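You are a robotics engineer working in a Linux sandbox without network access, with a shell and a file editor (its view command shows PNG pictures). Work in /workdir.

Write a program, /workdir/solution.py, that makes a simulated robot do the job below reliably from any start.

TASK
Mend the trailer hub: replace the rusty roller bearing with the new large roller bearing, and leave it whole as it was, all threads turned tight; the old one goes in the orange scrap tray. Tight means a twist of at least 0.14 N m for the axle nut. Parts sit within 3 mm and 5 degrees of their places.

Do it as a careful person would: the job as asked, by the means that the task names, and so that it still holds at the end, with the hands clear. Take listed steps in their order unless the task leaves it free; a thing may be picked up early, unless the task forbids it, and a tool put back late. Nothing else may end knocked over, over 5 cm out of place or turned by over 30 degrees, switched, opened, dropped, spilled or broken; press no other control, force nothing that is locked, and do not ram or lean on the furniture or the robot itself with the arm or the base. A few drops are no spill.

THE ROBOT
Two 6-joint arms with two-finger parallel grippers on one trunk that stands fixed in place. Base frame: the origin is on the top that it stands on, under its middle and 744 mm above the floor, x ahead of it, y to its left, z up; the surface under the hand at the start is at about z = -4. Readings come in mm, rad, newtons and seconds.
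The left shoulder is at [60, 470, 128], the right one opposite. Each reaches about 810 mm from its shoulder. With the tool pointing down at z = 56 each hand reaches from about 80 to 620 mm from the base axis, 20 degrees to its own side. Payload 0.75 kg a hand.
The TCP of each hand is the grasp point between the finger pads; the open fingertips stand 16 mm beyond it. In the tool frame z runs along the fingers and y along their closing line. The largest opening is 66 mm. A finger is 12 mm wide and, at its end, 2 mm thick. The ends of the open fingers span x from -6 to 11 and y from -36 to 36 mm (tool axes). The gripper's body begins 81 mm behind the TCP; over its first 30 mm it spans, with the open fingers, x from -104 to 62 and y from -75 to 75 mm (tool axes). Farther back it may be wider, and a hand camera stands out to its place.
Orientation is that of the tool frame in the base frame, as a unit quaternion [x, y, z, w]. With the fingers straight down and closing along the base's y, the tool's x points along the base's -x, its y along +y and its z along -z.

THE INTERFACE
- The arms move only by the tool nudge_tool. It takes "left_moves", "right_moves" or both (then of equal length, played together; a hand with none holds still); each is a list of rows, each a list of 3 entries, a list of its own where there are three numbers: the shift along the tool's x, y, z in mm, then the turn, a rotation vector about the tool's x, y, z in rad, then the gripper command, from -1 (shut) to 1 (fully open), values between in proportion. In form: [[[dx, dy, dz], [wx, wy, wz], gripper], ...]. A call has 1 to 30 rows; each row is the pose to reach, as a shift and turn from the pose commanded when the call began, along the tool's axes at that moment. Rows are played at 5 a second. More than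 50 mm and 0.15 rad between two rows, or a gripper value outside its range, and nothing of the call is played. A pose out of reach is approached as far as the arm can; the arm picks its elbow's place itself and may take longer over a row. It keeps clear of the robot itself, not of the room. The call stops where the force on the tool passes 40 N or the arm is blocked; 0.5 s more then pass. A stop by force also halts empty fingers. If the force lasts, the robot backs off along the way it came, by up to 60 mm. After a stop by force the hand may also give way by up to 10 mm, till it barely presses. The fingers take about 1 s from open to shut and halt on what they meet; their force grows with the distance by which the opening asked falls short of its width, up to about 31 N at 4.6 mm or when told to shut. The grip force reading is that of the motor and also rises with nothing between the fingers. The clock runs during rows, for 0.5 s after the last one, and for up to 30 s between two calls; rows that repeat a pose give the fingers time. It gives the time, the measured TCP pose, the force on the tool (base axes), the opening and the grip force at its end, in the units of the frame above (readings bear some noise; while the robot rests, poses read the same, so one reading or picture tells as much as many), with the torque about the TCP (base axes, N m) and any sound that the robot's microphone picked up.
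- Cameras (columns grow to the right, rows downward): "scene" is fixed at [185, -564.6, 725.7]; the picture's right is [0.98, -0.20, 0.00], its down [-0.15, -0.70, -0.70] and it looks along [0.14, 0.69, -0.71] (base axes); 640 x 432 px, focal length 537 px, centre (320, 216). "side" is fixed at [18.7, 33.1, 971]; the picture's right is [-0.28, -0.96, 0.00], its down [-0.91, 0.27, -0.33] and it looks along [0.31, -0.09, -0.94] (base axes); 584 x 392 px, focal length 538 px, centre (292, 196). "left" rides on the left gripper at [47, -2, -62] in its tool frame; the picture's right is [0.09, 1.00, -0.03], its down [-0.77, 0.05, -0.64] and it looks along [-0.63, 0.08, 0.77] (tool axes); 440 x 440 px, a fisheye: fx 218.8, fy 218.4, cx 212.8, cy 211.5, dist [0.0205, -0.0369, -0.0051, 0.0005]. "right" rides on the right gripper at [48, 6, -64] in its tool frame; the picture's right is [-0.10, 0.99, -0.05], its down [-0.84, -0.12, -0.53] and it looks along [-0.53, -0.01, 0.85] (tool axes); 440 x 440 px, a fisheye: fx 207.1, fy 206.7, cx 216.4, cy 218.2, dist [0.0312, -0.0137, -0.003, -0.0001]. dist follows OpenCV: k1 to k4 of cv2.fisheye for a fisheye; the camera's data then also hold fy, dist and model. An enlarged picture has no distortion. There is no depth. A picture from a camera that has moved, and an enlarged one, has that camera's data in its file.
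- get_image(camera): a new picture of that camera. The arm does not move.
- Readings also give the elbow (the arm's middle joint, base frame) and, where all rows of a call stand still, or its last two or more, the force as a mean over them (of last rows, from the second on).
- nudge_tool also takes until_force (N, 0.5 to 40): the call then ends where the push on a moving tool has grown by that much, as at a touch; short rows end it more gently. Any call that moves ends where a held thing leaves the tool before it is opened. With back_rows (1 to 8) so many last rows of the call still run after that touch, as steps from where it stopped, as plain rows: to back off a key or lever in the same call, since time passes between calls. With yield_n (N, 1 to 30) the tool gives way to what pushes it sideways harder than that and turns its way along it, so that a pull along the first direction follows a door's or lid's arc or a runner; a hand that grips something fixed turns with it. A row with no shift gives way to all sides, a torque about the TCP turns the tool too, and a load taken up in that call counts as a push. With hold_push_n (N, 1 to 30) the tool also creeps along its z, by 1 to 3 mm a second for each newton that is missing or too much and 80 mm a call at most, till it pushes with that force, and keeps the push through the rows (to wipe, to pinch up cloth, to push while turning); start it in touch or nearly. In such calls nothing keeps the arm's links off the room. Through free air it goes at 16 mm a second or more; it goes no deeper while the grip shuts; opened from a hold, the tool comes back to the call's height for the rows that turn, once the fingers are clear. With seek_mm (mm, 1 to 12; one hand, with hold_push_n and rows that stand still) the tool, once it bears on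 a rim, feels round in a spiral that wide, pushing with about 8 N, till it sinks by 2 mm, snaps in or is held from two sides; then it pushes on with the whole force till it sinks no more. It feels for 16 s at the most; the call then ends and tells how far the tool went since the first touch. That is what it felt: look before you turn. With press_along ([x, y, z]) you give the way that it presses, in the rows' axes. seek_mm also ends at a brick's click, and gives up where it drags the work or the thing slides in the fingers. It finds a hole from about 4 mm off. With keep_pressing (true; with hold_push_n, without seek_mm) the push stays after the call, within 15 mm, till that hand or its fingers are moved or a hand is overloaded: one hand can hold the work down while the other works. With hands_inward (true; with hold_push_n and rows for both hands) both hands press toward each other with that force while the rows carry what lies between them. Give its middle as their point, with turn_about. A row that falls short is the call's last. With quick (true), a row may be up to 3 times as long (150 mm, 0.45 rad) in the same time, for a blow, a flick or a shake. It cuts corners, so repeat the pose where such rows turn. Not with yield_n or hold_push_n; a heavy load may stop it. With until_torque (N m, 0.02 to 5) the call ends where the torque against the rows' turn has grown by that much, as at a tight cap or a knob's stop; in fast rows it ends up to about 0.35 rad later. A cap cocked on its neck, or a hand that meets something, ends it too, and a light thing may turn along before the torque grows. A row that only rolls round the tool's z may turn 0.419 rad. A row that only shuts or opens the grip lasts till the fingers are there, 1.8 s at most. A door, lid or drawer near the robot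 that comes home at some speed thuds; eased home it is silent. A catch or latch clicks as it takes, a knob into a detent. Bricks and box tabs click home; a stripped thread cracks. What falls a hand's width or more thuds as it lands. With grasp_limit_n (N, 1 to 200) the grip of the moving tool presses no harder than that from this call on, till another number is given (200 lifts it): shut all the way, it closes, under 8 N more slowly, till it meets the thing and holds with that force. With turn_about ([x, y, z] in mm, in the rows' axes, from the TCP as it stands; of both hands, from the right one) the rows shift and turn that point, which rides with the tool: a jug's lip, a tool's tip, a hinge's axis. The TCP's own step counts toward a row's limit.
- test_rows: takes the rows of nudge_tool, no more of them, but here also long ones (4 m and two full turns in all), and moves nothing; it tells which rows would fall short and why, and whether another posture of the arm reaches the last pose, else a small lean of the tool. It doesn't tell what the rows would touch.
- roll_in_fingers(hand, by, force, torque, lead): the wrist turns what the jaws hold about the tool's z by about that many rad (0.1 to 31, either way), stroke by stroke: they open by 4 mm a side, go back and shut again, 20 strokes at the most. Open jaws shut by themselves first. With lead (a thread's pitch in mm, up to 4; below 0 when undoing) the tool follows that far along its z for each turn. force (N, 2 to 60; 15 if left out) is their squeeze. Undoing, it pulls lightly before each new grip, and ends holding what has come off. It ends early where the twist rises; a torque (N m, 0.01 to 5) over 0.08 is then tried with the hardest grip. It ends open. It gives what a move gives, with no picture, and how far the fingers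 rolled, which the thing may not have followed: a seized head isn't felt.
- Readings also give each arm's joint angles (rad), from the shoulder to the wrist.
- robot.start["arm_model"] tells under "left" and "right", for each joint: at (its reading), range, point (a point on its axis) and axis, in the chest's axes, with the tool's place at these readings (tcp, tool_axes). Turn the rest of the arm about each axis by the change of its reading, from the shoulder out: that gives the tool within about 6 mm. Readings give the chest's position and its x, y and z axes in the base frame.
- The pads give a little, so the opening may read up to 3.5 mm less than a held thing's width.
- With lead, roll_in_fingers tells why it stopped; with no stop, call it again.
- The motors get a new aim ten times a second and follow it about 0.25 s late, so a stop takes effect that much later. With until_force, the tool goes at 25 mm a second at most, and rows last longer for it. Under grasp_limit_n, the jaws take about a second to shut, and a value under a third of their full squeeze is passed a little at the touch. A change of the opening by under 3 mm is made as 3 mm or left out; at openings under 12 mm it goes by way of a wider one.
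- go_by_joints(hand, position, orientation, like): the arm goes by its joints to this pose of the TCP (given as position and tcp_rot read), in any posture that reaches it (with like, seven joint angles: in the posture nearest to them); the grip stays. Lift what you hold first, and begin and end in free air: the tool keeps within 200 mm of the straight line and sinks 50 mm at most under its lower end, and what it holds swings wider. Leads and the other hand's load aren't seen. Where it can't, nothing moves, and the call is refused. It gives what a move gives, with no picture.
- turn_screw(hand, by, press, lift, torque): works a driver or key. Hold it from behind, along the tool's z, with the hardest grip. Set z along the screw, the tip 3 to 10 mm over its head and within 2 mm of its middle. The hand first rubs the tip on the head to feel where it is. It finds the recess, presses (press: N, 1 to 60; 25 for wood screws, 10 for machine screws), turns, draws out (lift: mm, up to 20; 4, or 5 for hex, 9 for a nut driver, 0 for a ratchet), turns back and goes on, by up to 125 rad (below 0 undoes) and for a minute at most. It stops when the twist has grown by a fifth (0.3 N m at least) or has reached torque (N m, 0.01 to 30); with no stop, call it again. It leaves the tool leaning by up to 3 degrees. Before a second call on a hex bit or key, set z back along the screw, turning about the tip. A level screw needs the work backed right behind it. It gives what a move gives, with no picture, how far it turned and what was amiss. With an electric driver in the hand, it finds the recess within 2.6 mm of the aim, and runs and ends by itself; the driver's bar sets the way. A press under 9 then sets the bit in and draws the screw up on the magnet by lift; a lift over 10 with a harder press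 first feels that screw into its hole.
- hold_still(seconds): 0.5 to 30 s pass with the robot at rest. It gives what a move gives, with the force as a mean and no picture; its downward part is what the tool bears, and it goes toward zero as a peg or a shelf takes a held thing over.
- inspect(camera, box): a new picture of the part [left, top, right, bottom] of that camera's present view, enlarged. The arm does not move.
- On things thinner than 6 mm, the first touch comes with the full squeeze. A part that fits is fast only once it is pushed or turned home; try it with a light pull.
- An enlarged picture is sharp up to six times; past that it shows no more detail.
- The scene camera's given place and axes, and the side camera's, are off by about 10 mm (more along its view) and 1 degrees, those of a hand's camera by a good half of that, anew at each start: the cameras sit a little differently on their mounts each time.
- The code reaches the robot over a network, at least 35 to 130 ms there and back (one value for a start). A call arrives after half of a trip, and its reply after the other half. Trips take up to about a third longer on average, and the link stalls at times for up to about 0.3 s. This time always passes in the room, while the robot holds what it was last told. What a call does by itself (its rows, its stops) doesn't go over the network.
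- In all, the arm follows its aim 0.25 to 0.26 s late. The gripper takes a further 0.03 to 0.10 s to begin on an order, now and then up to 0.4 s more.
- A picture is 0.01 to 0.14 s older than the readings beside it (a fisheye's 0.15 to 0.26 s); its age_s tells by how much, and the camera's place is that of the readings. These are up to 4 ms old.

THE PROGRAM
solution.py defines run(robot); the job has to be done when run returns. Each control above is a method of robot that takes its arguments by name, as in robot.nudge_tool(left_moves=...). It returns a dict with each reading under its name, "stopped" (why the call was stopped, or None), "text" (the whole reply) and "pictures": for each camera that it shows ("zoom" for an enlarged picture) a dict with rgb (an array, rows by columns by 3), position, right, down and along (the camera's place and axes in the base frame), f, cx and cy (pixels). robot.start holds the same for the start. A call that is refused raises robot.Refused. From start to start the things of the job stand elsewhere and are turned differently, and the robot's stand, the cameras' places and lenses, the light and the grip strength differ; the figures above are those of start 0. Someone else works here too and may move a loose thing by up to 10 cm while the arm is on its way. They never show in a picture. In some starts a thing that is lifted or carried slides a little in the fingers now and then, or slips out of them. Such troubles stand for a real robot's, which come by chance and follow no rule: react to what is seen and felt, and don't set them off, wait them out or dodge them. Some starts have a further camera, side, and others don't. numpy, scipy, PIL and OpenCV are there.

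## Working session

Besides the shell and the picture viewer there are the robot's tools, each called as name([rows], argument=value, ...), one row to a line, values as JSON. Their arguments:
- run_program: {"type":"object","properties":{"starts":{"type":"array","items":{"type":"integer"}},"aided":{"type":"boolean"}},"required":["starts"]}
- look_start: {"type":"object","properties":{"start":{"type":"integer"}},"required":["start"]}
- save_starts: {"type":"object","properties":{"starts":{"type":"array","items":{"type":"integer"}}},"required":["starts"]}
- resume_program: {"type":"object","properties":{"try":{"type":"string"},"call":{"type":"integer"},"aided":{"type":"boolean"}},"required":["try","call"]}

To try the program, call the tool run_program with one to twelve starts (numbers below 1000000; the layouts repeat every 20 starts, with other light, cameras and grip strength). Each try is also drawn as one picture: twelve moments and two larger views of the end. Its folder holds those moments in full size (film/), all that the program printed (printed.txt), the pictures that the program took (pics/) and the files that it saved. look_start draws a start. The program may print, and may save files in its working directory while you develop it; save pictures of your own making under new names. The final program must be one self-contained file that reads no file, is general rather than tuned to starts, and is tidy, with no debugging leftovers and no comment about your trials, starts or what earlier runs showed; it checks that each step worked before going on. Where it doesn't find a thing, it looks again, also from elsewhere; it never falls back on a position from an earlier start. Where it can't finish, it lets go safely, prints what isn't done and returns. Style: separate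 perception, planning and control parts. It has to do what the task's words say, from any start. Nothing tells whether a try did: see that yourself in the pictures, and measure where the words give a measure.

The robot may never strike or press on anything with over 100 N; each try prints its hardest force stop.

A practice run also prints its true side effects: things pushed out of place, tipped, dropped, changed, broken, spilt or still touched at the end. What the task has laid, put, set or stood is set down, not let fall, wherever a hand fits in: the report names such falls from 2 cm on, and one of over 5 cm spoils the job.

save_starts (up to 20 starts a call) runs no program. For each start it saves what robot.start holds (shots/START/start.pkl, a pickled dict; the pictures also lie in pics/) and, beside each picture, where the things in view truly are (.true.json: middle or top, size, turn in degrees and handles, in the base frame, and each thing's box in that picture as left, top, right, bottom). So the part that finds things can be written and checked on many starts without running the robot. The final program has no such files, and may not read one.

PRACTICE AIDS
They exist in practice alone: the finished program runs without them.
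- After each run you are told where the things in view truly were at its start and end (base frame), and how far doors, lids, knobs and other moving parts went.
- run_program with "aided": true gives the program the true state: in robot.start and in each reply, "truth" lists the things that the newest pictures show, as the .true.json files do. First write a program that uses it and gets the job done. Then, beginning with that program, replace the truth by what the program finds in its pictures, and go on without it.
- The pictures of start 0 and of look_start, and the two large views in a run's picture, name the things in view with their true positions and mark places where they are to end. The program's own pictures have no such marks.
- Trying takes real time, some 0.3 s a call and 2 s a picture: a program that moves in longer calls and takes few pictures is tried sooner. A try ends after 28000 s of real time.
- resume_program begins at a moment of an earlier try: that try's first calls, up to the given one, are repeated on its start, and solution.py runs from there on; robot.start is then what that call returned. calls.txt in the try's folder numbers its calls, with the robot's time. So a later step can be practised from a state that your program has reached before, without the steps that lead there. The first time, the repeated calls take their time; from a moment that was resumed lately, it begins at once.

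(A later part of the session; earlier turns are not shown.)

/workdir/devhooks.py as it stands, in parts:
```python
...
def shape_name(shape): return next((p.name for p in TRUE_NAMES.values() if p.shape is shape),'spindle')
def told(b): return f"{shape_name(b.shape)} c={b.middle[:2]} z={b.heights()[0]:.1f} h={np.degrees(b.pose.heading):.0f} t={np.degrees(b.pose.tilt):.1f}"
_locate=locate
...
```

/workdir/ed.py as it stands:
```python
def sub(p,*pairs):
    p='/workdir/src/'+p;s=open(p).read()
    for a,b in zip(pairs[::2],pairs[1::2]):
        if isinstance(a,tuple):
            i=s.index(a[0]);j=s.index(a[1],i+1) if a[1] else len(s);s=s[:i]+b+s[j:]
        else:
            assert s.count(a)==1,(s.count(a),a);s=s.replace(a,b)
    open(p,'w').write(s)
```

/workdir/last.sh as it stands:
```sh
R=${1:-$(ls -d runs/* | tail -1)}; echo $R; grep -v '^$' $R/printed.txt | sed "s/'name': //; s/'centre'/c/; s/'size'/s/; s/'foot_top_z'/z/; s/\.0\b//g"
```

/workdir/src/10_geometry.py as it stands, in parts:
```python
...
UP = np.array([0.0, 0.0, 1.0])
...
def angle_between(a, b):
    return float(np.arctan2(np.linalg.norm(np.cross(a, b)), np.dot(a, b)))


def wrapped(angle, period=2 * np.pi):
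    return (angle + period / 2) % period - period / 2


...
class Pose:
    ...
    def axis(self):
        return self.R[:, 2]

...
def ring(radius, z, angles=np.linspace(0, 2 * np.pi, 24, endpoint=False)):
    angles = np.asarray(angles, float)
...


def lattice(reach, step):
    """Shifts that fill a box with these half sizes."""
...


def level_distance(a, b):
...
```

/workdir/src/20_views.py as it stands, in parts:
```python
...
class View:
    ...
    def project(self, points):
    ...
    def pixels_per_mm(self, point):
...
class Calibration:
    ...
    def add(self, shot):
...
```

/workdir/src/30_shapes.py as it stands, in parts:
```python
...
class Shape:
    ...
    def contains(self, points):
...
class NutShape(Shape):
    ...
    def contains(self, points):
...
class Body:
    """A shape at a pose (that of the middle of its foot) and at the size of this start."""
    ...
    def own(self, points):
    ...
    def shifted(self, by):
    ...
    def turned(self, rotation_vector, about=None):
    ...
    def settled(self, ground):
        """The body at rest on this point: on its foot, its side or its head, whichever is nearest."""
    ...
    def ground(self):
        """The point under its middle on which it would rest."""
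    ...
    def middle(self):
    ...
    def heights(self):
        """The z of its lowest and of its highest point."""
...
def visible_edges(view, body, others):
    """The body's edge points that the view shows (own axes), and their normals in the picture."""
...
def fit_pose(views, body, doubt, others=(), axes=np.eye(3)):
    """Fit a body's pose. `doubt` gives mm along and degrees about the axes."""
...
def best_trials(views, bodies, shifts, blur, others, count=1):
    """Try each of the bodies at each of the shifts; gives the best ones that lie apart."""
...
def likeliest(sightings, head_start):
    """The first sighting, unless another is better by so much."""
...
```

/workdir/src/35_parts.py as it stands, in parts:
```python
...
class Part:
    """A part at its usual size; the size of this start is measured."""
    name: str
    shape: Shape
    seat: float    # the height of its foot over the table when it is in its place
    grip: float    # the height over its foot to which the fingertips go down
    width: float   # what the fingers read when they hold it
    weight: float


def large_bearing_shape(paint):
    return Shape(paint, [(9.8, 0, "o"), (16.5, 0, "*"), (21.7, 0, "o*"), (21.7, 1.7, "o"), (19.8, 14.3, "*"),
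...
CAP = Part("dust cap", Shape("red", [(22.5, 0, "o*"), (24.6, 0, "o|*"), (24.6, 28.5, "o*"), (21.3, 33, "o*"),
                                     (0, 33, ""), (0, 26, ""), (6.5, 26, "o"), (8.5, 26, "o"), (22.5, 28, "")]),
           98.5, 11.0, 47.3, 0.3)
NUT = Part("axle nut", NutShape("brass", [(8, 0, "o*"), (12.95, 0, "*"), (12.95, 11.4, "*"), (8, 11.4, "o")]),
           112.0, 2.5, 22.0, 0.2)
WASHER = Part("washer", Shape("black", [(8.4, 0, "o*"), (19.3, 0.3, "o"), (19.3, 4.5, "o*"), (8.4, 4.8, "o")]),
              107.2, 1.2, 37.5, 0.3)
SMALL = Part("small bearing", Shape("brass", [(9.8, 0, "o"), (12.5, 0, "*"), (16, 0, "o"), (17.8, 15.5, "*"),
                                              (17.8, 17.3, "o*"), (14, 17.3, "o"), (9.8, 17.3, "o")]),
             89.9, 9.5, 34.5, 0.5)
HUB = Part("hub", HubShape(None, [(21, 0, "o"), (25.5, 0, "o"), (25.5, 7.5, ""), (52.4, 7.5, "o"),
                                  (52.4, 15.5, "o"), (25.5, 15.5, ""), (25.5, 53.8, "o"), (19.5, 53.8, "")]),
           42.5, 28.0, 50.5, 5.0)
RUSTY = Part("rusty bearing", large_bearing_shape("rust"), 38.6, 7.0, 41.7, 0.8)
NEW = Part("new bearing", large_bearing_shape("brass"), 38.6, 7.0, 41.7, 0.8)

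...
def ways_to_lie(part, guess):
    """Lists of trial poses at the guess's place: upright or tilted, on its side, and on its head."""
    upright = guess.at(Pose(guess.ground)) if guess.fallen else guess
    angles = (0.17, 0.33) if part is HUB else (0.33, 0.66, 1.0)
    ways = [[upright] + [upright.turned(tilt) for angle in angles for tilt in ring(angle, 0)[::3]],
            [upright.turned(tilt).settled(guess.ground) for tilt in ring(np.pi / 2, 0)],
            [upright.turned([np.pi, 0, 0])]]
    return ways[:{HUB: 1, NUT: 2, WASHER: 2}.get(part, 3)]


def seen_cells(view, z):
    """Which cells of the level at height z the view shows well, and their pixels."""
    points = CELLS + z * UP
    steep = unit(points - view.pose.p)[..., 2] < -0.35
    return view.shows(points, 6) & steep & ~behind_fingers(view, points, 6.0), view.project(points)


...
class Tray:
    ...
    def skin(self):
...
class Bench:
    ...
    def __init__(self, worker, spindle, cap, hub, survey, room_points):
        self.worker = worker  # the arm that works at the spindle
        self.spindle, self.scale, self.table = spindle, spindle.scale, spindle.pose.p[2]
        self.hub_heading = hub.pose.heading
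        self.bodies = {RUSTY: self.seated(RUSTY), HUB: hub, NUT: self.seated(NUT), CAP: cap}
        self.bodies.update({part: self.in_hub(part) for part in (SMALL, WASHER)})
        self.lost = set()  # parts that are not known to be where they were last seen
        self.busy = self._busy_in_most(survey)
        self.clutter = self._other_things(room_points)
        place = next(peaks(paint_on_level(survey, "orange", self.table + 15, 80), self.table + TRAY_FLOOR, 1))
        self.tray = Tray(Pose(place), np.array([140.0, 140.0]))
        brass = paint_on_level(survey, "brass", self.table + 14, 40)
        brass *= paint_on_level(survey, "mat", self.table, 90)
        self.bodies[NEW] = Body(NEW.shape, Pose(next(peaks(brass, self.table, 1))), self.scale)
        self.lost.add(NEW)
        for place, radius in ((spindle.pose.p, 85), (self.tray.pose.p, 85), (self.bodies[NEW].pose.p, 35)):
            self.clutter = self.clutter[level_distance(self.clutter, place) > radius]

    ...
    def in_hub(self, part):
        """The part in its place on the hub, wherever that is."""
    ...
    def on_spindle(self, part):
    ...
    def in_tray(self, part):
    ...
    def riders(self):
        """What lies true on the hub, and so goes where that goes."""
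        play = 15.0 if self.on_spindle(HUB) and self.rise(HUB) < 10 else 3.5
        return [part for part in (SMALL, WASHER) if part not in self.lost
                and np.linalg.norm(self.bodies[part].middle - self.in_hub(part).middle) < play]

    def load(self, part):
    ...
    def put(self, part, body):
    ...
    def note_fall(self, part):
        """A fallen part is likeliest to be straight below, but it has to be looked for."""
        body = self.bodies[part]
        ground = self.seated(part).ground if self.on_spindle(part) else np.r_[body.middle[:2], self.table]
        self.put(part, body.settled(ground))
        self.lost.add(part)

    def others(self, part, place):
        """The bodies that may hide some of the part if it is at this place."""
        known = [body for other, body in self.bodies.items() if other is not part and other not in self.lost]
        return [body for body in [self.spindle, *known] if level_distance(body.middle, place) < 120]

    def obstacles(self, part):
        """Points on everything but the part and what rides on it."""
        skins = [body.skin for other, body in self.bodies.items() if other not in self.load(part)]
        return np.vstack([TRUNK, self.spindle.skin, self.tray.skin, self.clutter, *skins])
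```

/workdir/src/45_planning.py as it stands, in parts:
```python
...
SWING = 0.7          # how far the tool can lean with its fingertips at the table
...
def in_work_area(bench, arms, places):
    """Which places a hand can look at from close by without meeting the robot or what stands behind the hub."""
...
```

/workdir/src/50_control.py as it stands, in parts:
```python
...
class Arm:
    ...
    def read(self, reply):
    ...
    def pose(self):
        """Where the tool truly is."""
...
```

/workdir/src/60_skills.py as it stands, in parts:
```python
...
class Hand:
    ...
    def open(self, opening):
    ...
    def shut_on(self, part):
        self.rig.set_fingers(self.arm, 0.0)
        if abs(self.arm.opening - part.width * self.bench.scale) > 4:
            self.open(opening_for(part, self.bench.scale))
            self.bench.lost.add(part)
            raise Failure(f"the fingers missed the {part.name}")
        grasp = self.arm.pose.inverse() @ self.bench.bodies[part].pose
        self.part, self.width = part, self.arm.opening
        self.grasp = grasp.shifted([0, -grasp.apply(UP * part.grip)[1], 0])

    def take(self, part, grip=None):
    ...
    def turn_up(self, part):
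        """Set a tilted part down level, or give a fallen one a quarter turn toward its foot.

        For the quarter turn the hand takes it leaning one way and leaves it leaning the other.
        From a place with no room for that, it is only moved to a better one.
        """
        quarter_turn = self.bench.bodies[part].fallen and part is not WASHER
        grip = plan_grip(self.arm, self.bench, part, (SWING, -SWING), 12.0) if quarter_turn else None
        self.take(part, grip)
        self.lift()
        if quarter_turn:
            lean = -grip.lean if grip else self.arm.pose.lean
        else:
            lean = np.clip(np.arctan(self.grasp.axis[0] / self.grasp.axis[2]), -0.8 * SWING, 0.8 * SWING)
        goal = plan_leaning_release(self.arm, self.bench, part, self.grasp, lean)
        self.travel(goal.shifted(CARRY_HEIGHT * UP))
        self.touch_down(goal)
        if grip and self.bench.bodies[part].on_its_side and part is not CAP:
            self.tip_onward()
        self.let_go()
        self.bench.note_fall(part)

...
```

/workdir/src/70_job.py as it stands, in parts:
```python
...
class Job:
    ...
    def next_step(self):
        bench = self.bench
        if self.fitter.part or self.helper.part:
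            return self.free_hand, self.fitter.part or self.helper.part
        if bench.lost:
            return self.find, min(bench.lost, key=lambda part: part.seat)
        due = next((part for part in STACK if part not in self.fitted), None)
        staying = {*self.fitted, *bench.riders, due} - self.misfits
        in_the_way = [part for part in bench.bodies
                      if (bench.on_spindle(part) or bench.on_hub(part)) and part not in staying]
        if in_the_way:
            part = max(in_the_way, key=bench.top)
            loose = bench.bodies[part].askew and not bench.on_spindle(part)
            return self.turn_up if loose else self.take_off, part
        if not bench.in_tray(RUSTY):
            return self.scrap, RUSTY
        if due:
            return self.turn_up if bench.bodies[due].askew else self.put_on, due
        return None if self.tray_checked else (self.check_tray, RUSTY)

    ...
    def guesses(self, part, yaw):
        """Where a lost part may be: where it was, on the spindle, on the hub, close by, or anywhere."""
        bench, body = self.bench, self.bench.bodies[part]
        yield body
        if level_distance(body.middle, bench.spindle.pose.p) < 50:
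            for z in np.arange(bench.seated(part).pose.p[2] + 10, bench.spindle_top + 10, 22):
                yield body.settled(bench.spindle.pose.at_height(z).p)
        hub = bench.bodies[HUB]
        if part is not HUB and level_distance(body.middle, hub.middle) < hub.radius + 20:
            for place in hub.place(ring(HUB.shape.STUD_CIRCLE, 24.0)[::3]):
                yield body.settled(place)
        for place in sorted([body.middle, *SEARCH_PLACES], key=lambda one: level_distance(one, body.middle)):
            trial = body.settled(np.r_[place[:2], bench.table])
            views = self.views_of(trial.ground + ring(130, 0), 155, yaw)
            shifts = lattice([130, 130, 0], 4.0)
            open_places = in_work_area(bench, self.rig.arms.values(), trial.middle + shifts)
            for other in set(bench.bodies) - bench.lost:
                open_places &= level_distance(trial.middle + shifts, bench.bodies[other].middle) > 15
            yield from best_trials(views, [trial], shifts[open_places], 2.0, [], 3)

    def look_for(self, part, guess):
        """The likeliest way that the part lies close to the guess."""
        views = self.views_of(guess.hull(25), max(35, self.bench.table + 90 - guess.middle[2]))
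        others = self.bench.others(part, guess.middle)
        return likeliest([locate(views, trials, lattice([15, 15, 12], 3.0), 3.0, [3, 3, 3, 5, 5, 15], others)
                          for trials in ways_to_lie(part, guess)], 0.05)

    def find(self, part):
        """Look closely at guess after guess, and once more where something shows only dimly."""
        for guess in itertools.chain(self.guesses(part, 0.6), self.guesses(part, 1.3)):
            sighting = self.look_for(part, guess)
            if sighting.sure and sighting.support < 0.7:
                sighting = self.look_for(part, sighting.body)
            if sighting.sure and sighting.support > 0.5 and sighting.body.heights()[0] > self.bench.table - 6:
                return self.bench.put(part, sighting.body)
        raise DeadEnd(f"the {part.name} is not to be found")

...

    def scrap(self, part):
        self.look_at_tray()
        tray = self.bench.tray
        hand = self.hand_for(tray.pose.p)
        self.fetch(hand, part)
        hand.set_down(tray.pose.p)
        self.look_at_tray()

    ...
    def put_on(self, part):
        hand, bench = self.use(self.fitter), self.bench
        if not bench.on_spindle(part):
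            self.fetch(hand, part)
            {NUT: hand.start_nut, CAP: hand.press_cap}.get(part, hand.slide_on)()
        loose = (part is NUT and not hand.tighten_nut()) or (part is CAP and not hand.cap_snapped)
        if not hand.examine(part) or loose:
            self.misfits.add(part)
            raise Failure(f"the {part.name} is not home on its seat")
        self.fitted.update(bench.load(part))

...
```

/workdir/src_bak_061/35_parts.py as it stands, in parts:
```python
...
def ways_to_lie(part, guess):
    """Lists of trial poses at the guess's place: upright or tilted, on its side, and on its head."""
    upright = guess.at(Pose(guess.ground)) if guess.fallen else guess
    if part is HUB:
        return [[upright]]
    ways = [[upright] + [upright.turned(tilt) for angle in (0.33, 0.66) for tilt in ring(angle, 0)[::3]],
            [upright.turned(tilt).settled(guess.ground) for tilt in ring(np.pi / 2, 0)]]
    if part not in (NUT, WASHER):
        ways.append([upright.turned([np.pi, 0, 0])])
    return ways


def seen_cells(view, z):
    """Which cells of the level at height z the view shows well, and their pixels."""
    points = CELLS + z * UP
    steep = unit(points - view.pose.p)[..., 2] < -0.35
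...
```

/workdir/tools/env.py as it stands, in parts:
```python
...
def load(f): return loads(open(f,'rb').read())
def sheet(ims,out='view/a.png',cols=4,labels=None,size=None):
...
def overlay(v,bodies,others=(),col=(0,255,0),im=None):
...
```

```bash
cd /workdir && cat seg.sh tools/fits.py; grep -n -E "TRUTH|SEE|thud|Mishap" runs/063_start124/printed.txt | awk -F: '$1>0' | sed -n '/\[328\]/,$p' | grep -E "TRUTH|thud|sup=0\.[4-9]" | cut -c1-170 | head -30
```

```text
# seg.sh run from to : log between checkpoints
bash last.sh runs/$1 | awk -v a="CHECKPOINT $2 " -v b="CHECKPOINT $3 " 'index($0,a)==1{f=1} index($0,b)==1{if(f)exit} f' | cut -c1-${4:-175}
# fits.py [run] sel cols size : overlays of fits
exec(open('tools/env.py').read())
a=sys.argv[1:]
R=a.pop(0) if a and a[0].startswith('runs') else sorted(glob.glob('runs/*'))[-1]
V=load(R+'/views.pkl');F=load(R+'/fits.pkl');print(len(F))
sel=eval('np.r_['+a[0]+']') if a and a[0]!='all' else range(len(F))
ims=[];L=[]
for k in sel:
    if k<len(F):
        for j in F[k][0]: ims.append(overlay(V[j],F[k][1]));L.append(f'#{k} v{j} {F[k][2]:.2f}')
sheet(ims,cols=int(a[1]) if len(a)>1 else 4,size=int(a[2]) if len(a)>2 else 340,labels=L)
254:  [328] 597 l nu19 tip=[363.7 138.6 149.9] ax=[-0.4 -0.1] y=0.03 F=[ 2 -3  2] Tz=-0.01 w=0.0 {'stopped': 'the held thing left the tool', 'heard': 'thud'}
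262:   TRUTH rusty [259,77] z[-8,48] y-58 t106
271:   SEE#58 rusty bearing c=[371.8 177.9] z=-3.1 h=69 t=55.7 d=[16.6 -8.8 11.5] sup=0.45 paint=0.83  2.5s
272:   SEE#59 rusty bearing c=[346.3 196.2] z=-3.3 h=-2 t=90.8 d=[-8.9  9.6 -3. ] sup=0.48 paint=0.85  1.8s
276:   SEE#61 rusty bearing c=[377.5 178.2] z=-4.4 h=-1 t=59.6 d=[ 5.7  0.4 12.6] sup=0.43 paint=0.83  1.8s
277:   SEE#62 rusty bearing c=[387.9 166. ] z=-12.4 h=-0 t=84.9 d=[ 16.1 -11.8  -9.4] sup=0.47 paint=0.82  1.6s
283:   SEE#66 rusty bearing c=[331.9  24.5] z=-2.3 h=123 t=177.6 d=[ 0.6  1.8 -1.2] sup=0.64 paint=0.00 UNSURE 0.2s
286:   SEE#67 rusty bearing c=[431.7 203.8] z=-7.3 h=39 t=56.6 d=[ 8.4 13.2  7.3] sup=0.49 paint=0.77  1.8s
291:   SEE#70 rusty bearing c=[431.1 220.1] z=-7.2 h=-1 t=58.9 d=[-0.6 16.3 13.9] sup=0.50 paint=0.78  1.7s
299:   SEE#74 rusty bearing c=[346.7 203.3] z=-11.1 h=0 t=89.0 d=[ -7.3  13.3 -10.6] sup=0.46 paint=0.80  1.9s
303:   SEE#76 rusty bearing c=[342.  207.2] z=-15.6 h=-1 t=61.5 d=[-4.7  4.  10.1] sup=0.45 paint=0.69  2.4s
304:   SEE#77 rusty bearing c=[346.4 212.7] z=-7.1 h=-1 t=90.2 d=[-0.3  9.4  3.8] sup=0.46 paint=0.72  2.0s
313:   SEE#82 rusty bearing c=[334.9  21. ] z=-14.3 h=68 t=56.5 d=[0.9 3.  0.4] sup=0.75 paint=0.00 UNSURE 0.6s
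314:   SEE#83 rusty bearing c=[339.4  16.8] z=-12.3 h=105 t=88.6 d=[  5.4  -1.2 -11.8] sup=0.53 paint=0.00 UNSURE 0.8s
315:   SEE#84 rusty bearing c=[331.3  25. ] z=-1.9 h=123 t=177.8 d=[-2.7  7.  -0.8] sup=0.56 paint=0.00 UNSURE 0.2s
321:   SEE#86 rusty bearing c=[346.7 264.8] z=2.3 h=-2 t=92.3 d=[-11.3  -5.2   2.3] sup=0.44 paint=0.83  1.9s
325:   SEE#88 rusty bearing c=[342.3 258.1] z=-15.2 h=-1 t=62.2 d=[-4.4 -6.7 -2.5] sup=0.45 paint=0.69  3.4s
330:   SEE#91 rusty bearing c=[370.5 175.1] z=-8.0 h=69 t=57.2 d=[12.5 -6.9  6.7] sup=0.47 paint=0.79  2.4s
331:   SEE#92 rusty bearing c=[349.3 193.3] z=-7.4 h=-0 t=90.4 d=[-8.7 11.3 -7.2] sup=0.46 paint=0.91  1.8s
335:   SEE#94 rusty bearing c=[359.5 175.7] z=-9.1 h=-1 t=60.0 d=[-10.9   0.6  12.7] sup=0.42 paint=0.77 UNSURE 2.9s
336:   SEE#95 rusty bearing c=[386.3 165.9] z=-12.4 h=-1 t=85.7 d=[15.9 -9.2 -4.7] sup=0.49 paint=0.78  1.6s
340:   SEE#97 rusty bearing c=[434.3 252.3] z=-10.0 h=39 t=56.9 d=[  8.3 -13.7   4.7] sup=0.49 paint=0.72  2.2s
345:   SEE#100 rusty bearing c=[432.8 253.5] z=-13.7 h=-1 t=60.0 d=[-1.6  1.2 10.1] sup=0.47 paint=0.80  2.6s
358:   SEE#107 rusty bearing c=[340.4  21.1] z=-6.4 h=120 t=89.5 d=[-3.6 -4.9 -6. ] sup=0.47 paint=0.00 UNSURE 0.8s
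359:   SEE#108 rusty bearing c=[341.2  29.4] z=-2.3 h=123 t=177.7 d=[-2.8  3.4 -1.2] sup=0.52 paint=0.00 UNSURE 0.2s
363:   SEE#110 rusty bearing c=[265.3  79.2] z=0.6 h=76 t=90.9 d=[1.3 5.2 0.8] sup=0.42 paint=0.54 UNSURE 1.8s
369:   SEE#112 rusty bearing c=[340.6 259.3] z=-11.8 h=35 t=62.1 d=[-11.4 -10.7   3.3] sup=0.47 paint=0.67  2.5s
374:   SEE#115 rusty bearing c=[355.9 256. ] z=-35.8 h=-1 t=59.2 d=[ 15.4  -3.3 -10.7] sup=0.44 paint=0.74  3.0s
379:   SEE#118 rusty bearing c=[245.8 147.4] z=-9.7 h=55 t=16.9 d=[  5.8 -14.6  -3.5] sup=0.84 paint=0.65  2.0s
381:   SEE#120 rusty bearing c=[245.5 148.3] z=-12.6 h=123 t=178.9 d=[  5.5 -13.7 -11.9] sup=0.52 paint=0.39  0.5s
```

```bash
cd /workdir && sed -n '/INJECT/,$p' runs/063_start126/printed.txt | grep -E "TRUTH.*(small|washer)|thud|Mishap|CHECK|(small|washer).*sup=0\.[4-9]" | sed -E 's/\| (hub|cap|nut|large|rusty|tray)[^|]*//g; s/d=\[[^]]*\] //' | cut -c1-150 | head -80
```

```text
Mishap: INJECT 127
  [280] 523 l nu2 tip=[157.4 117.5 150.8] ax=[-0.4  0.4] y=0.60 F=[ 0  3 -1] Tz=0.0 w=59.2 {'heard': 'thud'}
Mishap: the hub slipped out of the fingers.
CHECKPOINT 282 find hub
   TRUTH hub [139,128] z[-2,49] y-118 t0 | small [140,129] z[36,72] y-62 t31
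   TRUTH washer [56,166] z[-2,2] y-122 t180
CHECKPOINT 306 take_off rusty bearing
CHECKPOINT 348 put_on new bearing
Mishap: the new bearing slipped out of the fingers.
CHECKPOINT 403 find new bearing
CHECKPOINT 412 put_on new bearing
CHECKPOINT 421 put_on hub
Mishap: the washer is not where it was.
CHECKPOINT 426 find washer
   SEE#57 washer c=[140.3 177.8] z=-10.3 h=30 t=61.0 sup=0.43 paint=0.64  1.9s
   SEE#59 washer c=[134.4 170.5] z=-32.2 h=-0 t=60.2 sup=0.53 paint=0.78  1.8s
   SEE#73 washer c=[ 54.3 165.6] z=-3.0 h=19 t=0.4 sup=0.94 paint=1.00  1.7s
CHECKPOINT 504 put_on hub
Mishap: the small bearing is not where it was.
CHECKPOINT 507 find small bearing
   SEE#77 small bearing c=[138.1 127.5] z=35.2 h=21 t=36.4 sup=0.66 paint=0.88  1.7s
   SEE#80 small bearing c=[138.4 128.2] z=36.5 h=21 t=34.9 sup=0.71 paint=0.93  1.6s
CHECKPOINT 519 put_on hub
Mishap: the small bearing is not where it was.
CHECKPOINT 524 find small bearing
   SEE#85 small bearing c=[139.2 127.6] z=35.5 h=22 t=36.7 sup=0.56 paint=0.87  2.3s
   SEE#88 small bearing c=[138.3 128.5] z=36.9 h=21 t=35.1 sup=0.70 paint=0.92  2.1s
CHECKPOINT 538 put_on hub
Mishap: the small bearing is not where it was.
CHECKPOINT 541 find small bearing
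   SEE#93 small bearing c=[138.2 127.1] z=34.8 h=20 t=36.4 sup=0.65 paint=0.88  1.9s
   SEE#96 small bearing c=[138.4 128.8] z=37.3 h=20 t=34.3 sup=0.70 paint=0.95  4.7s
CHECKPOINT 553 put_on hub
Mishap: the small bearing is not where it was.
CHECKPOINT 558 find small bearing
   SEE#101 small bearing c=[138.2 127. ] z=35.0 h=20 t=36.0 sup=0.66 paint=0.88  1.7s
   SEE#104 small bearing c=[138.3 129.1] z=37.5 h=18 t=33.8 sup=0.71 paint=0.96  1.8s
CHECKPOINT 570 turn_up small bearing
   SEE#107 small bearing c=[138.4 128.2] z=37.1 h=18 t=33.9 sup=0.71 paint=0.96  0.2s
   SEE#108 small bearing c=[137.9 128. ] z=36.6 h=17 t=33.4 sup=0.69 paint=0.96  0.2s
Mishap: the small bearing slipped out of the fingers.
CHECKPOINT 587 find small bearing
   TRUTH small [213,49] z[-2,14] y-37 t180
   SEE#112 small bearing c=[209.3  50.4] z=-3.7 h=-7 t=3.2 sup=0.51 paint=0.48  1.6s
   SEE#114 small bearing c=[210.4  48.8] z=-3.8 h=-172 t=177.4 sup=0.94 paint=0.70  0.2s
CHECKPOINT 610 put_on hub
CHECKPOINT 674 turn_up small bearing
   SEE#119 small bearing c=[210.3  49. ] z=-2.6 h=-175 t=179.8 sup=0.96 paint=0.96  0.1s
   SEE#120 small bearing c=[210.5  48.8] z=-2.6 h=-175 t=179.9 sup=0.96 paint=0.95  0.3s
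   TRUTH small [252,39] z[-9,41] y149 t99
   TRUTH small [249,33] z[-9,39] y163 t90
   TRUTH small [247,28] z[-11,40] y-178 t75
CHECKPOINT 716 find small bearing
   TRUTH small [250,25] z[-10,40] y-174 t75
   SEE#122 small bearing c=[247.   20.4] z=-6.2 h=-120 t=90.4 sup=0.42 paint=0.65  1.7s
   SEE#125 small bearing c=[246.7  18.8] z=-8.4 h=60 t=89.1 sup=0.44 paint=0.69  1.4s
   SEE#128 small bearing c=[246.1  19.3] z=-9.4 h=-122 t=88.8 sup=0.45 paint=0.68  1.4s
   SEE#131 small bearing c=[246.4  19.5] z=-11.6 h=56 t=87.7 sup=0.44 paint=0.72  1.4s
   SEE#133 small bearing c=[262.6  29.5] z=-22.6 h=-167 t=58.8 sup=0.40 paint=0.67 UNSURE 1.8s
   SEE#134 small bearing c=[248.   23.7] z=-2.7 h=-121 t=86.4 sup=0.45 paint=0.78  1.6s
   SEE#140 small bearing c=[248.6  25.5] z=-0.4 h=-114 t=87.7 sup=0.43 paint=0.66  1.6s
   SEE#143 small bearing c=[246.6  18.9] z=-12.2 h=57 t=88.4 sup=0.44 paint=0.72  1.3s
   SEE#146 small bearing c=[246.   21.4] z=-6.1 h=-120 t=90.0 sup=0.44 paint=0.74  1.4s
   SEE#149 small bearing c=[246.1  21.2] z=-7.1 h=62 t=91.1 sup=0.46 paint=0.69  1.3s
   SEE#155 small bearing c=[245.6  21.1] z=-8.2 h=-118 t=91.1 sup=0.44 paint=0.70  1.3s
   SEE#158 small bearing c=[245.5  21.4] z=-6.4 h=62 t=90.8 sup=0.43 paint=0.72  1.4s
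   SEE#161 small bearing c=[246.3  18.4] z=-11.8 h=-121 t=89.2 sup=0.42 paint=0.69 UNSURE 1.4s
   SEE#164 small bearing c=[247.9  19.5] z=-13.2 h=-118 t=90.7 sup=0.45 paint=0.70  1.3s
   SEE#167 small bearing c=[248.2  18.9] z=-19.3 h=60 t=90.0 sup=0.42 paint=0.58  1.4s
   SEE#170 small bearing c=[409.1 102.2] z=-5.5 h=-163 t=91.1 sup=0.52 paint=0.00 UNSURE 0.5s
   SEE#173 small bearing c=[323.6 144.6] z=-13.6 h=174 t=90.0 sup=0.42 paint=0.00 UNSURE 1.7s
   SEE#176 small bearing c=[365.4  59.7] z=9.9 h=-120 t=89.5 sup=0.46 paint=0.00 UNSURE 0.6s
   SEE#178 small bearing c=[482.6 -34.9] z=-0.4 h=170 t=59.7 sup=0.50 paint=0.00 UNSURE 1.8s
   SEE#179 small bearing c=[491.5 -15. ] z=-5.8 h=173 t=88.9 sup=0.53 paint=0.00 UNSURE 1.3s
   SEE#182 small bearing c=[489.  -46.6] z=10.2 h=172 t=88.1 sup=0.58 paint=0.00 UNSURE 1.3s
   SEE#185 small bearing c=[492.8  -4.6] z=-4.9 h=173 t=88.7 sup=0.50 paint=0.00 UNSURE 1.3s
   SEE#188 small bearing c=[247. 197.] z=8.6 h=173 t=94.5 sup=0.43 paint=0.13 UNSURE 1.5s
   SEE#191 small bearing c=[310.8 285.8] z=-6.5 h=-103 t=90.6 sup=0.45 paint=0.04 UNSURE 1.6s
   SEE#197 small bearing c=[305.4 287.9] z=-5.4 h=-103 t=90.7 sup=0.44 paint=0.04 UNSURE 1.5s
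   SEE#200 small bearing c=[361.  265.9] z=-12.1 h=-94 t=92.9 sup=0.50 paint=0.06 UNSURE 1.3s
```

```bash
cd /workdir && python3 - <<'E'
exec(open('tools/env.py').read())
ims=[];L=[]
for R,ks in (('063_start124',[110]),('063_start126',[134,140,80])):
    V=load(f'runs/{R}/views.pkl');F=load(f'runs/{R}/fits.pkl')
    for k in ks:
        for j in F[k][0]: ims.append(overlay(V[j],F[k][1]) if k!=140 else V[j].rgb);L.append(f'{R} #{k} v{j}')
sheet(ims,cols=4,size=380,labels=L)
E
```

```text
(no output)
```

View /workdir/view/a.png

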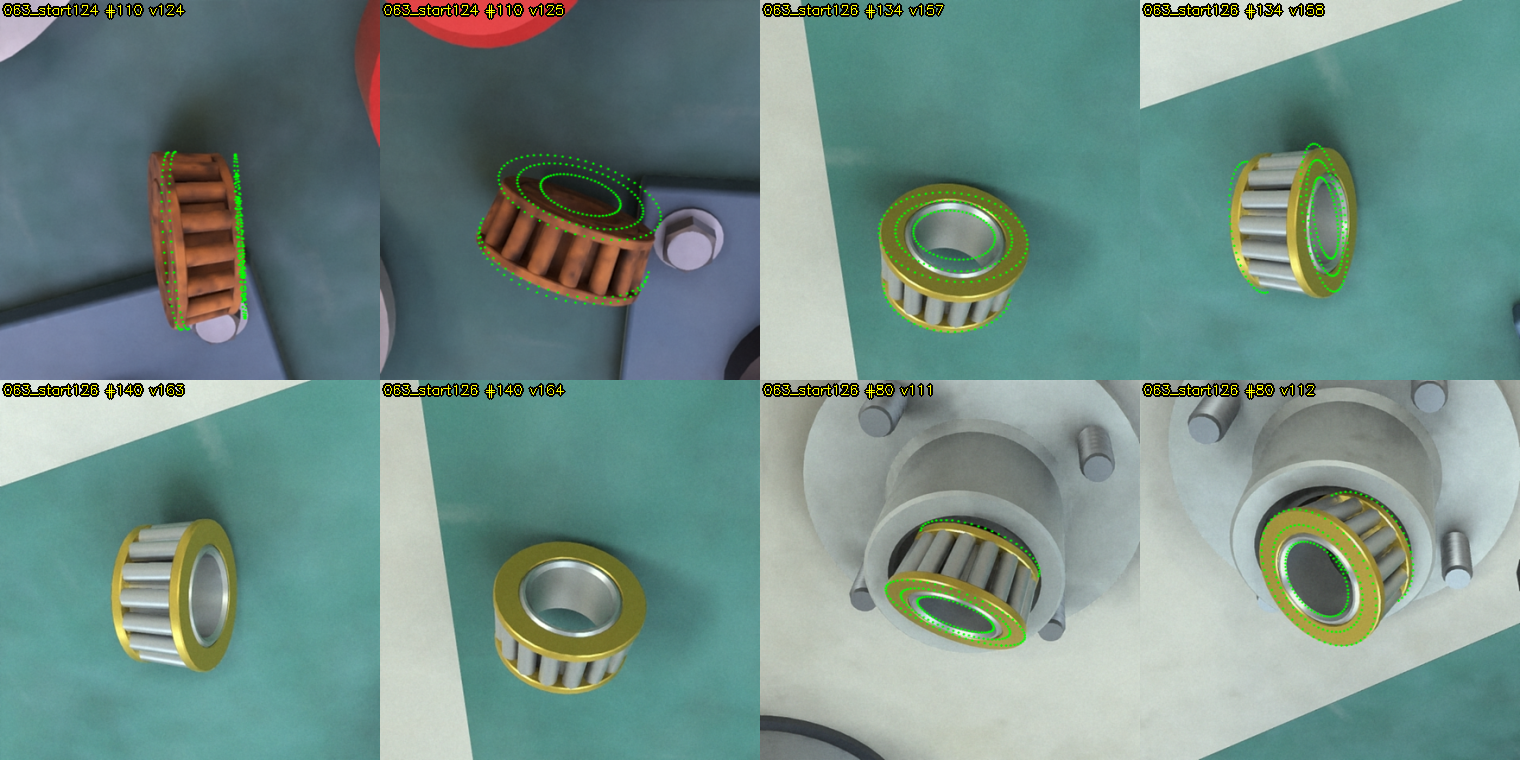

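```bash
cd /workdir && sed -n '/CHECKPOINT 389/,/CHECKPOINT 547/p' runs/063_start128/printed.txt | grep -E "TRUTH.*washer|CHECK|washer.*sup=0\.[5-9]|Mishap|\[(49[4-9]|50[0-5])\]" | sed -E 's/\| (hub|cap|nut|large|rusty|tray)[^|]*//g; s/d=\[[^]]*\] //' | cut -c1-150 | head -40; sed -n '/CHECKPOINT 570/,/CHECKPOINT 587/p' runs/063_start126/printed.txt | cut -c1-160
```

```text
CHECKPOINT 389 find washer
   SEE#55 washer c=[  85.1 -205.7] z=-0.2 h=5 t=30.2 sup=0.89 paint=1.00  2.2s
CHECKPOINT 435 put_on hub
   TRUTH hub [292,-76] z[138,192] y-89 t0 | small [292,-75] z[185,202] y-90 t0 | washer [79,-213] z[-1,3] y-124 t0
CHECKPOINT 494 turn_up washer
  [495] 859 r nu14 tip=[  85.2 -204.6   62.9] ax=[0.1 0.1] y=-0.20 F=[1 4 0] Tz=-0.06 w=66.0 
   SEE#64 washer c=[  78.8 -214.9] z=-0.7 h=13 t=30.5 sup=0.60 paint=1.00  0.3s
  [498] 862 r nu4 tip=[  80.4 -213.8   32.6] ax=[ 0.1 -0.1] y=-0.21 F=[0 0 2] Tz=0.04 w=66.0 
   SEE#65 washer c=[  77.8 -216.3] z=8.1 h=15 t=0.3 sup=0.56 paint=1.00  0.1s
  [501] 864 r nu2 tip=[  79.8 -213.9   32.2] ax=[ 0.1 -0. ] y=-0.21 F=[ 0 -1  2] Tz=0.03 w=54.9 
  [502] 865 r nu4 tip=[  79.  -215.4   22.9] ax=[ 0.1 -0.2] y=-0.22 F=[0 0 3] Tz=0.01 w=54.9 
  [503] 867 r nu5 tip=[  78.1 -215.2    8. ] ax=[ 0.1 -0.1] y=-0.22 F=[1 1 3] Tz=0.07 w=54.9 
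  [504] 869 r nu2 tip=[  77.6 -215.6    6.2] ax=[ 0.  -0.1] y=-0.23 F=[0 0 1] Tz=0.0 w=0.0 
  [505] 871 r nu2 tip=[  77.6 -215.7    6.2] ax=[ 0.  -0.1] y=-0.23 F=[0 0 1] Tz=-0.02 w=55.8 
Mishap: the fingers missed the washer.
CHECKPOINT 505 find washer
   SEE#66 washer c=[  80.  -213.1] z=-0.8 h=12 t=1.0 sup=0.95 paint=0.99  1.8s
CHECKPOINT 513 put_on washer
   SEE#68 washer c=[  79.7 -213.4] z=-0.3 h=14 t=0.5 sup=0.94 paint=1.00  0.4s
   SEE#69 washer c=[  79.7 -213.6] z=-0.3 h=14 t=0.4 sup=0.94 paint=1.00  0.1s
   TRUTH washer [291,-74] z[136,141] y-150 t0
   SEE#70 washer c=[293. -76.] z=136.5 h=-13 t=0.5 sup=0.87 paint=1.00  0.1s
   TRUTH small [292,-76] z[88,105] y-90 t0 | washer [292,-76] z[105,110] y-151 t0
   SEE#71 washer c=[293.6 -77. ] z=104.9 h=-13 t=0.5 sup=0.80 paint=1.00  0.5s
CHECKPOINT 547 put_on axle nut
CHECKPOINT 570 turn_up small bearing
  [571] 972 l nu5 tip=[138.7 128.5 109.3] ax=[ 0.4 -0.3] y=-0.99 F=[ 0  5 -2] Tz=0.01 w=66.0 
   SEE#107 small bearing c=[138.4 128.2] z=37.1 h=18 t=33.9 d=[ 0.1 -0.9 -0.4] sup=0.71 paint=0.96  0.2s
  [574] 975 l nu4 tip=[138.9 128.1  79.6] ax=[0.2 0.1] y=-1.00 F=[1 0 3] Tz=-0.02 w=66.0 
   SEE#108 small bearing c=[137.9 128. ] z=36.6 h=17 t=33.4 d=[-0.5 -0.1 -0.6] sup=0.69 paint=0.96  0.2s
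  [577] 978 l nu2 tip=[139.2 128.1  78.4] ax=[0.2 0.3] y=-1.00 F=[-1  1  1] Tz=0.03 w=51.1 
  [578] 979 l nu4 tip=[138.1 127.7  67. ] ax=[0.2 0.3] y=-1.00 F=[0 0 2] Tz=0.0 w=51.1 
     lag -0.2 None
  [579] 981 l nu5 tip=[138.4 128.3  51.8] ax=[-0.   0.3] y=-0.99 F=[0 1 3] Tz=0.01 w=51.1 
     lag 0.7 None
     trim 3 miss [ 0.4 -0.  -0.7]
  [583] 984 l nu2 tip=[137.7 127.8  50.9] ax=[0.2 0.2] y=-0.99 F=[0 1 2] Tz=-0.01 w=32.9 
  [584] 987 l nu10 tip=[136.5 126.5  92.6] ax=[0.2 0.4] y=-0.99 F=[ 0 -1 -5] Tz=0.02 w=32.9 
  [585] 993 l nu27 tip=[155.7  45.6  71.1] ax=[-13.   -5.8] y=-1.39 F=[-1  2 -1] Tz=0.02 w=0.0 {'stopped': 'the held thing left the tool'}
  [587] 996 l nu2 tip=[155.1  45.4  71.2] ax=[-13.2  -5.8] y=-1.38 F=[0 0 0] Tz=0.0 w=51.1 
Mishap: the small bearing slipped out of the fingers.
CHECKPOINT 587 find small bearing
```

```bash
cd /workdir && cat > /tmp/e.py <<'E'
from ed import sub
sub('35_parts.py',
('''    angles = (0.17, 0.33) if part is HUB''','''def seen_cells'''),
'''    if part is HUB:
        return [[upright] + [upright.turned(tilt) for angle in (0.17, 0.33) for tilt in ring(angle, 0)[::3]]]
    ways = [[upright] + [upright.turned(tilt) for angle in (0.33, 0.66, 1.0) for tilt in ring(angle, 0)[::3]]]
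    raised = upright.shifted(guess.ground + guess.radius * UP - upright.middle)
    for angle in {np.pi / 2, np.pi / 2 + part.taper}:
        ways.append([raised.turned(tilt) for tilt in ring(angle, 0)])
    if part not in (NUT, WASHER):
        ways.append([upright.turned([np.pi, 0, 0])])
    return ways + [[guess]] * int(guess.fallen)


''',
'''    weight: float

''','''    weight: float
    taper: float = 0.0  # how far its head dips when it lies on its side

''',
"89.9, 9.5, 34.5, 0.5)","89.9, 9.5, 34.5, 0.5, -0.26)",
'''"rust"), 38.6, 7.0, 41.7, 0.8)''','''"rust"), 38.6, 7.0, 41.7, 0.8, 0.26)''',
'''"brass"), 38.6, 7.0, 41.7, 0.8)''','''"brass"), 38.6, 7.0, 41.7, 0.8, 0.26)''',
'''        self.lost = set()  # parts that are not known to be where they were last seen
''','''        self.lost = set()     # parts that are not known to be where they were last seen
        self.dropped = set()  # parts that fell to where they are
''',
'''                and np.linalg.norm(self.bodies[part].middle - self.in_hub(part).middle) < play]''',
'''                and np.linalg.norm(self.bodies[part].middle - self.in_hub(part).middle) < play
                and angle_between(self.bodies[part].pose.axis, self.bodies[HUB].pose.axis) < 0.14]''',
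'''        self.put(part, body.settled(ground))
        self.lost.add(part)
''','''        self.put(part, body.settled(ground))
        self.lost.add(part)
        if body.ground[2] > ground[2] + 16:
            self.dropped.add(part)

    def vacant(self, places):
        """Which places are not taken by the tray's walls, the spindle or a part whose place is known."""
        vacant = KDTree(self.tray.skin[:, :2]).query(places[:, :2])[0] > 14
        for part in set(self.bodies) - self.lost:
            vacant &= level_distance(places, self.bodies[part].middle) > self.bodies[part].radius
        return vacant & (level_distance(places, self.spindle.pose.p) > 26)

    def has_room_for(self, body):
        """Whether a body can be where it seems to be: not in the table, nor in another thing."""
        others = self.others(None, body.middle)
        inside = np.any([other.shape.contains(other.own(body.skin)) for other in others], axis=0)
        return (body.heights()[0] > self.table - 6 and np.mean(inside) < 0.3
                and not any(other.shape is CAP.shape and level_distance(other.middle, body.middle) < 15
                            for other in others))
''')
sub('60_skills.py',
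'''        self.part, self.width = part, self.arm.opening
''','''        self.part, self.width = part, self.arm.opening
        self.bench.dropped.discard(part)
''',
('''        if quarter_turn:
            lean =''','''        goal = plan_leaning_release'''),
'''        level = np.arctan2(-self.grasp.axis[0], -self.grasp.axis[2])
        lean = np.clip(wrapped(level, np.pi) if part is WASHER else level, -SWING, SWING)
        if quarter_turn and not grip:
            lean = self.arm.pose.lean
''')
sub('70_job.py',
('''            open_places = in_work_area(''','''    def look_for'''),
'''            places = trial.middle + shifts
            shifts = shifts[in_work_area(bench, self.rig.arms.values(), places) & bench.vacant(places)]
            yield from best_trials(views, [trial], shifts, 2.0, [], 3)

''',
"sighting.body.heights()[0] > self.bench.table - 6:","self.bench.has_room_for(sighting.body):",
"        if not bench.in_tray(RUSTY):\n","        if not bench.in_tray(RUSTY) or RUSTY in bench.dropped:\n",
'''    def scrap(self, part):
''','''    def scrap(self, part):
        self.bench.dropped.discard(part)
''',
"        if not bench.on_spindle(part):\n            self.fetch","        if not bench.on_spindle(part) or part in bench.dropped:\n            self.fetch")
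E
PYTHONPATH=. python3 /tmp/e.py && cat > /tmp/t.py <<'E'
exec(open('tools/env.py').read())
ims=[];L=[]
for R,part,st,ks in (('063_start124',RUSTY,330,[110,118,82,70]),('063_start126',SMALL,716,[122,134,140])):
    V=load(f'runs/{R}/views.pkl');F=load(f'runs/{R}/fits.pkl');b=load(f'runs/{R}/state_{st}.pkl').bench
    for k in ks:
        views=[V[j] for j in F[k][0]];g=F[k][1][0];g=Body(g.shape,Pose(np.r_[g.middle[:2],b.table]),g.scale)
        for it in range(2):
            s=likeliest([_locate(views,t,lattice([15,15,12],3.0),3.0,[3,3,3,5,5,15],b.others(part,g.middle)) for t in ways_to_lie(part,g)],0.05);g=s.body
            print(R,k,told(g),round(s.support,2),round(s.paint,2),b.has_room_for(g))
        ims+=[overlay(v,[g]) for v in views];L+=[k,k]
sheet(ims,cols=6,size=240,labels=L)
E
python3 /tmp/t.py
```

```text
063_start124 110 rusty bearing c=[264.7  73.5] z=-2.9 h=116 t=104.8 0.58 0.71 True
063_start124 110 rusty bearing c=[264.5  73.6] z=-2.5 h=115 t=105.0 0.6 0.73 True
063_start124 118 rusty bearing c=[246.2 148.2] z=-0.2 h=-0 t=1.3 0.88 0.54 False
063_start124 118 rusty bearing c=[246.5 148.3] z=-0.5 h=-0 t=2.1 0.85 0.45 False
063_start124 82 rusty bearing c=[339.5  18.5] z=-9.6 h=-64 t=88.3 0.51 0.0 False
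063_start124 82 rusty bearing c=[339.6  17. ] z=-12.3 h=-68 t=88.5 0.52 0.0 False
063_start124 70 rusty bearing c=[430.7 204.4] z=-7.0 h=-1 t=58.8 0.51 0.77 False
063_start124 70 rusty bearing c=[431. 204.] z=-7.4 h=-1 t=58.8 0.5 0.76 False
063_start126 122 small bearing c=[248.6  24. ] z=-4.2 h=29 t=74.1 0.56 0.86 True
063_start126 122 small bearing c=[248.5  24.1] z=-4.0 h=29 t=74.2 0.56 0.86 True
063_start126 134 small bearing c=[248.7  23.9] z=-4.3 h=29 t=75.2 0.58 0.92 True
063_start126 134 small bearing c=[248.2  24.4] z=-3.0 h=29 t=75.9 0.58 0.95 True
063_start126 140 small bearing c=[248.5  25.9] z=-1.7 h=28 t=74.3 0.56 0.77 True
063_start126 140 small bearing c=[248.5  25.9] z=-1.6 h=28 t=74.1 0.56 0.77 True
```

View /workdir/view/a.png

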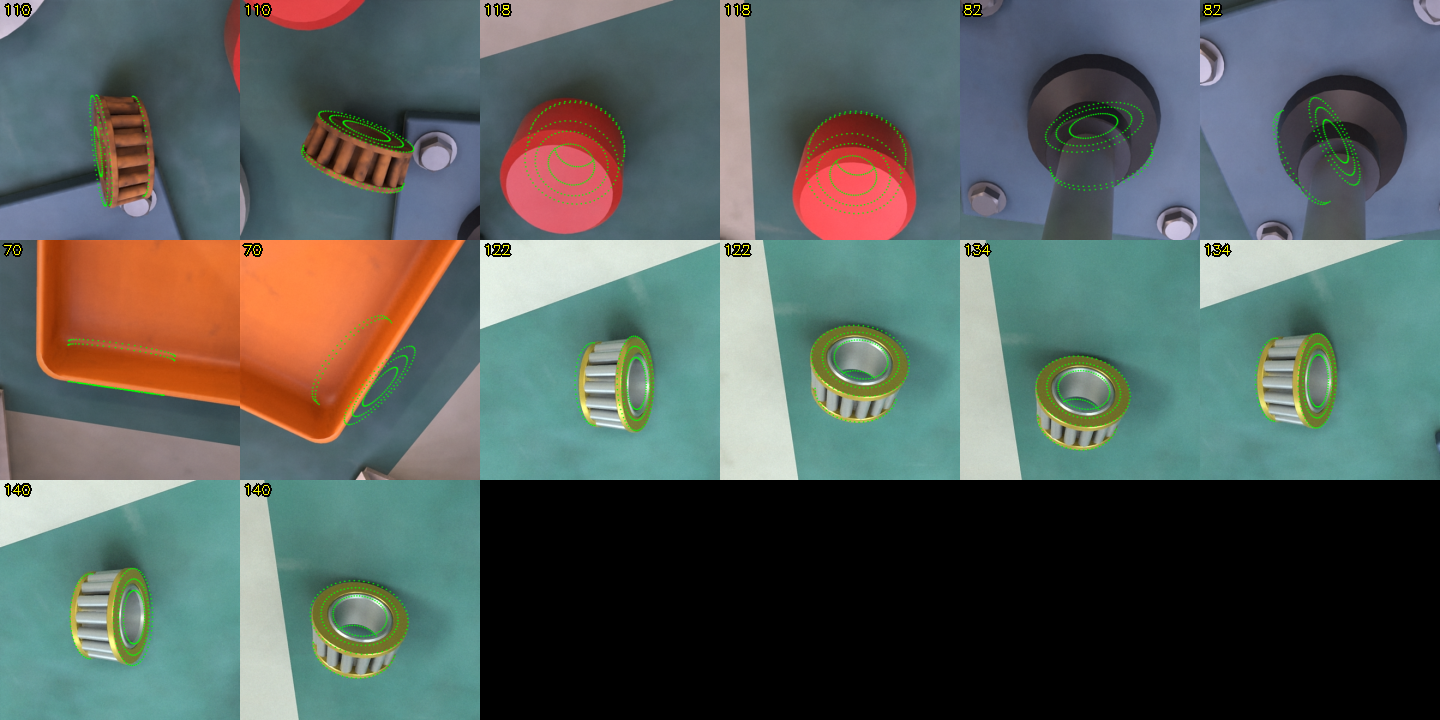

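```bash
cd /workdir && cat > /tmp/t2.py <<'E'
exec(open('tools/env.py').read())
ims=[];L=[]
for R,part,st,ks in (('063_start124',RUSTY,330,[110]),('063_start126',SMALL,716,[134,140])):
    V=load(f'runs/{R}/views.pkl');F=load(f'runs/{R}/fits.pkl');b=load(f'runs/{R}/state_{st}.pkl').bench
    for k in ks:
        views=[V[j] for j in F[k][0]];g=F[k][1][0];g=Body(g.shape,Pose(np.r_[g.middle[:2],b.table]),g.scale)
        g=likeliest([_locate(views,t,lattice([15,15,12],3.0),3.0,[3,3,3,5,5,15],b.others(part,g.middle)) for t in ways_to_lie(part,g)],0.05).body
        for v in views:
            h=g
            for _ in range(3): h,s=fit_pose([v],h,[5,5,5,5,5,15])
            print(R,k,told(h),round(s,2),b.scale,b.table)
            u=v.project(h.middle).astype(int);r=int(32*v.pixels_per_mm(h.middle));im=overlay(v,[h])[max(u[1]-r,0):u[1]+r,max(u[0]-r,0):u[0]+r]
            ims.append(im);L.append(k)
sheet(ims,cols=3,size=420,labels=L)
cnt=collections.defaultdict(list)
for R in glob.glob('runs/055*')+glob.glob('runs/061_start8[0359]'):
    V=load(f'{R}/views.pkl');F=load(f'{R}/fits.pkl')
    for ks,bodies,s in F:
        if s>0.55 and len(bodies)==1: cnt[shape_name(bodies[0].shape)].append(np.mean([len(visible_edges(V[k],bodies[0],[])[0]) for k in ks]))
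for k,v in cnt.items(): print(k,np.percentile(v,[0,5,50]))
E
python3 /tmp/t2.py
```

```text
063_start124 110 rusty bearing c=[267.8  72.3] z=-8.8 h=114 t=103.8 0.55 0.9892676627592106 -0.33357493813954187
063_start124 110 rusty bearing c=[264.4  74. ] z=-1.8 h=115 t=105.2 0.68 0.9892676627592106 -0.33357493813954187
063_start126 134 small bearing c=[247.9  24. ] z=-3.4 h=29 t=75.9 0.52 0.9682235978222712 -2.174082815449026
063_start126 134 small bearing c=[249.8  23.1] z=-5.9 h=29 t=75.8 0.7 0.9682235978222712 -2.174082815449026
063_start126 140 small bearing c=[247.9  26.4] z=-1.1 h=26 t=73.5 0.57 0.9682235978222712 -2.174082815449026
063_start126 140 small bearing c=[247.8  23.6] z=-4.7 h=20 t=70.4 0.63 0.9682235978222712 -2.174082815449026
dust cap [114. 117. 148.]
new bearing [173. 184. 261.]
axle nut [126. 134. 173.]
hub [142.  144.  221.2]
washer [165.  172.9 177. ]
rusty bearing [244. 246. 263.]
```

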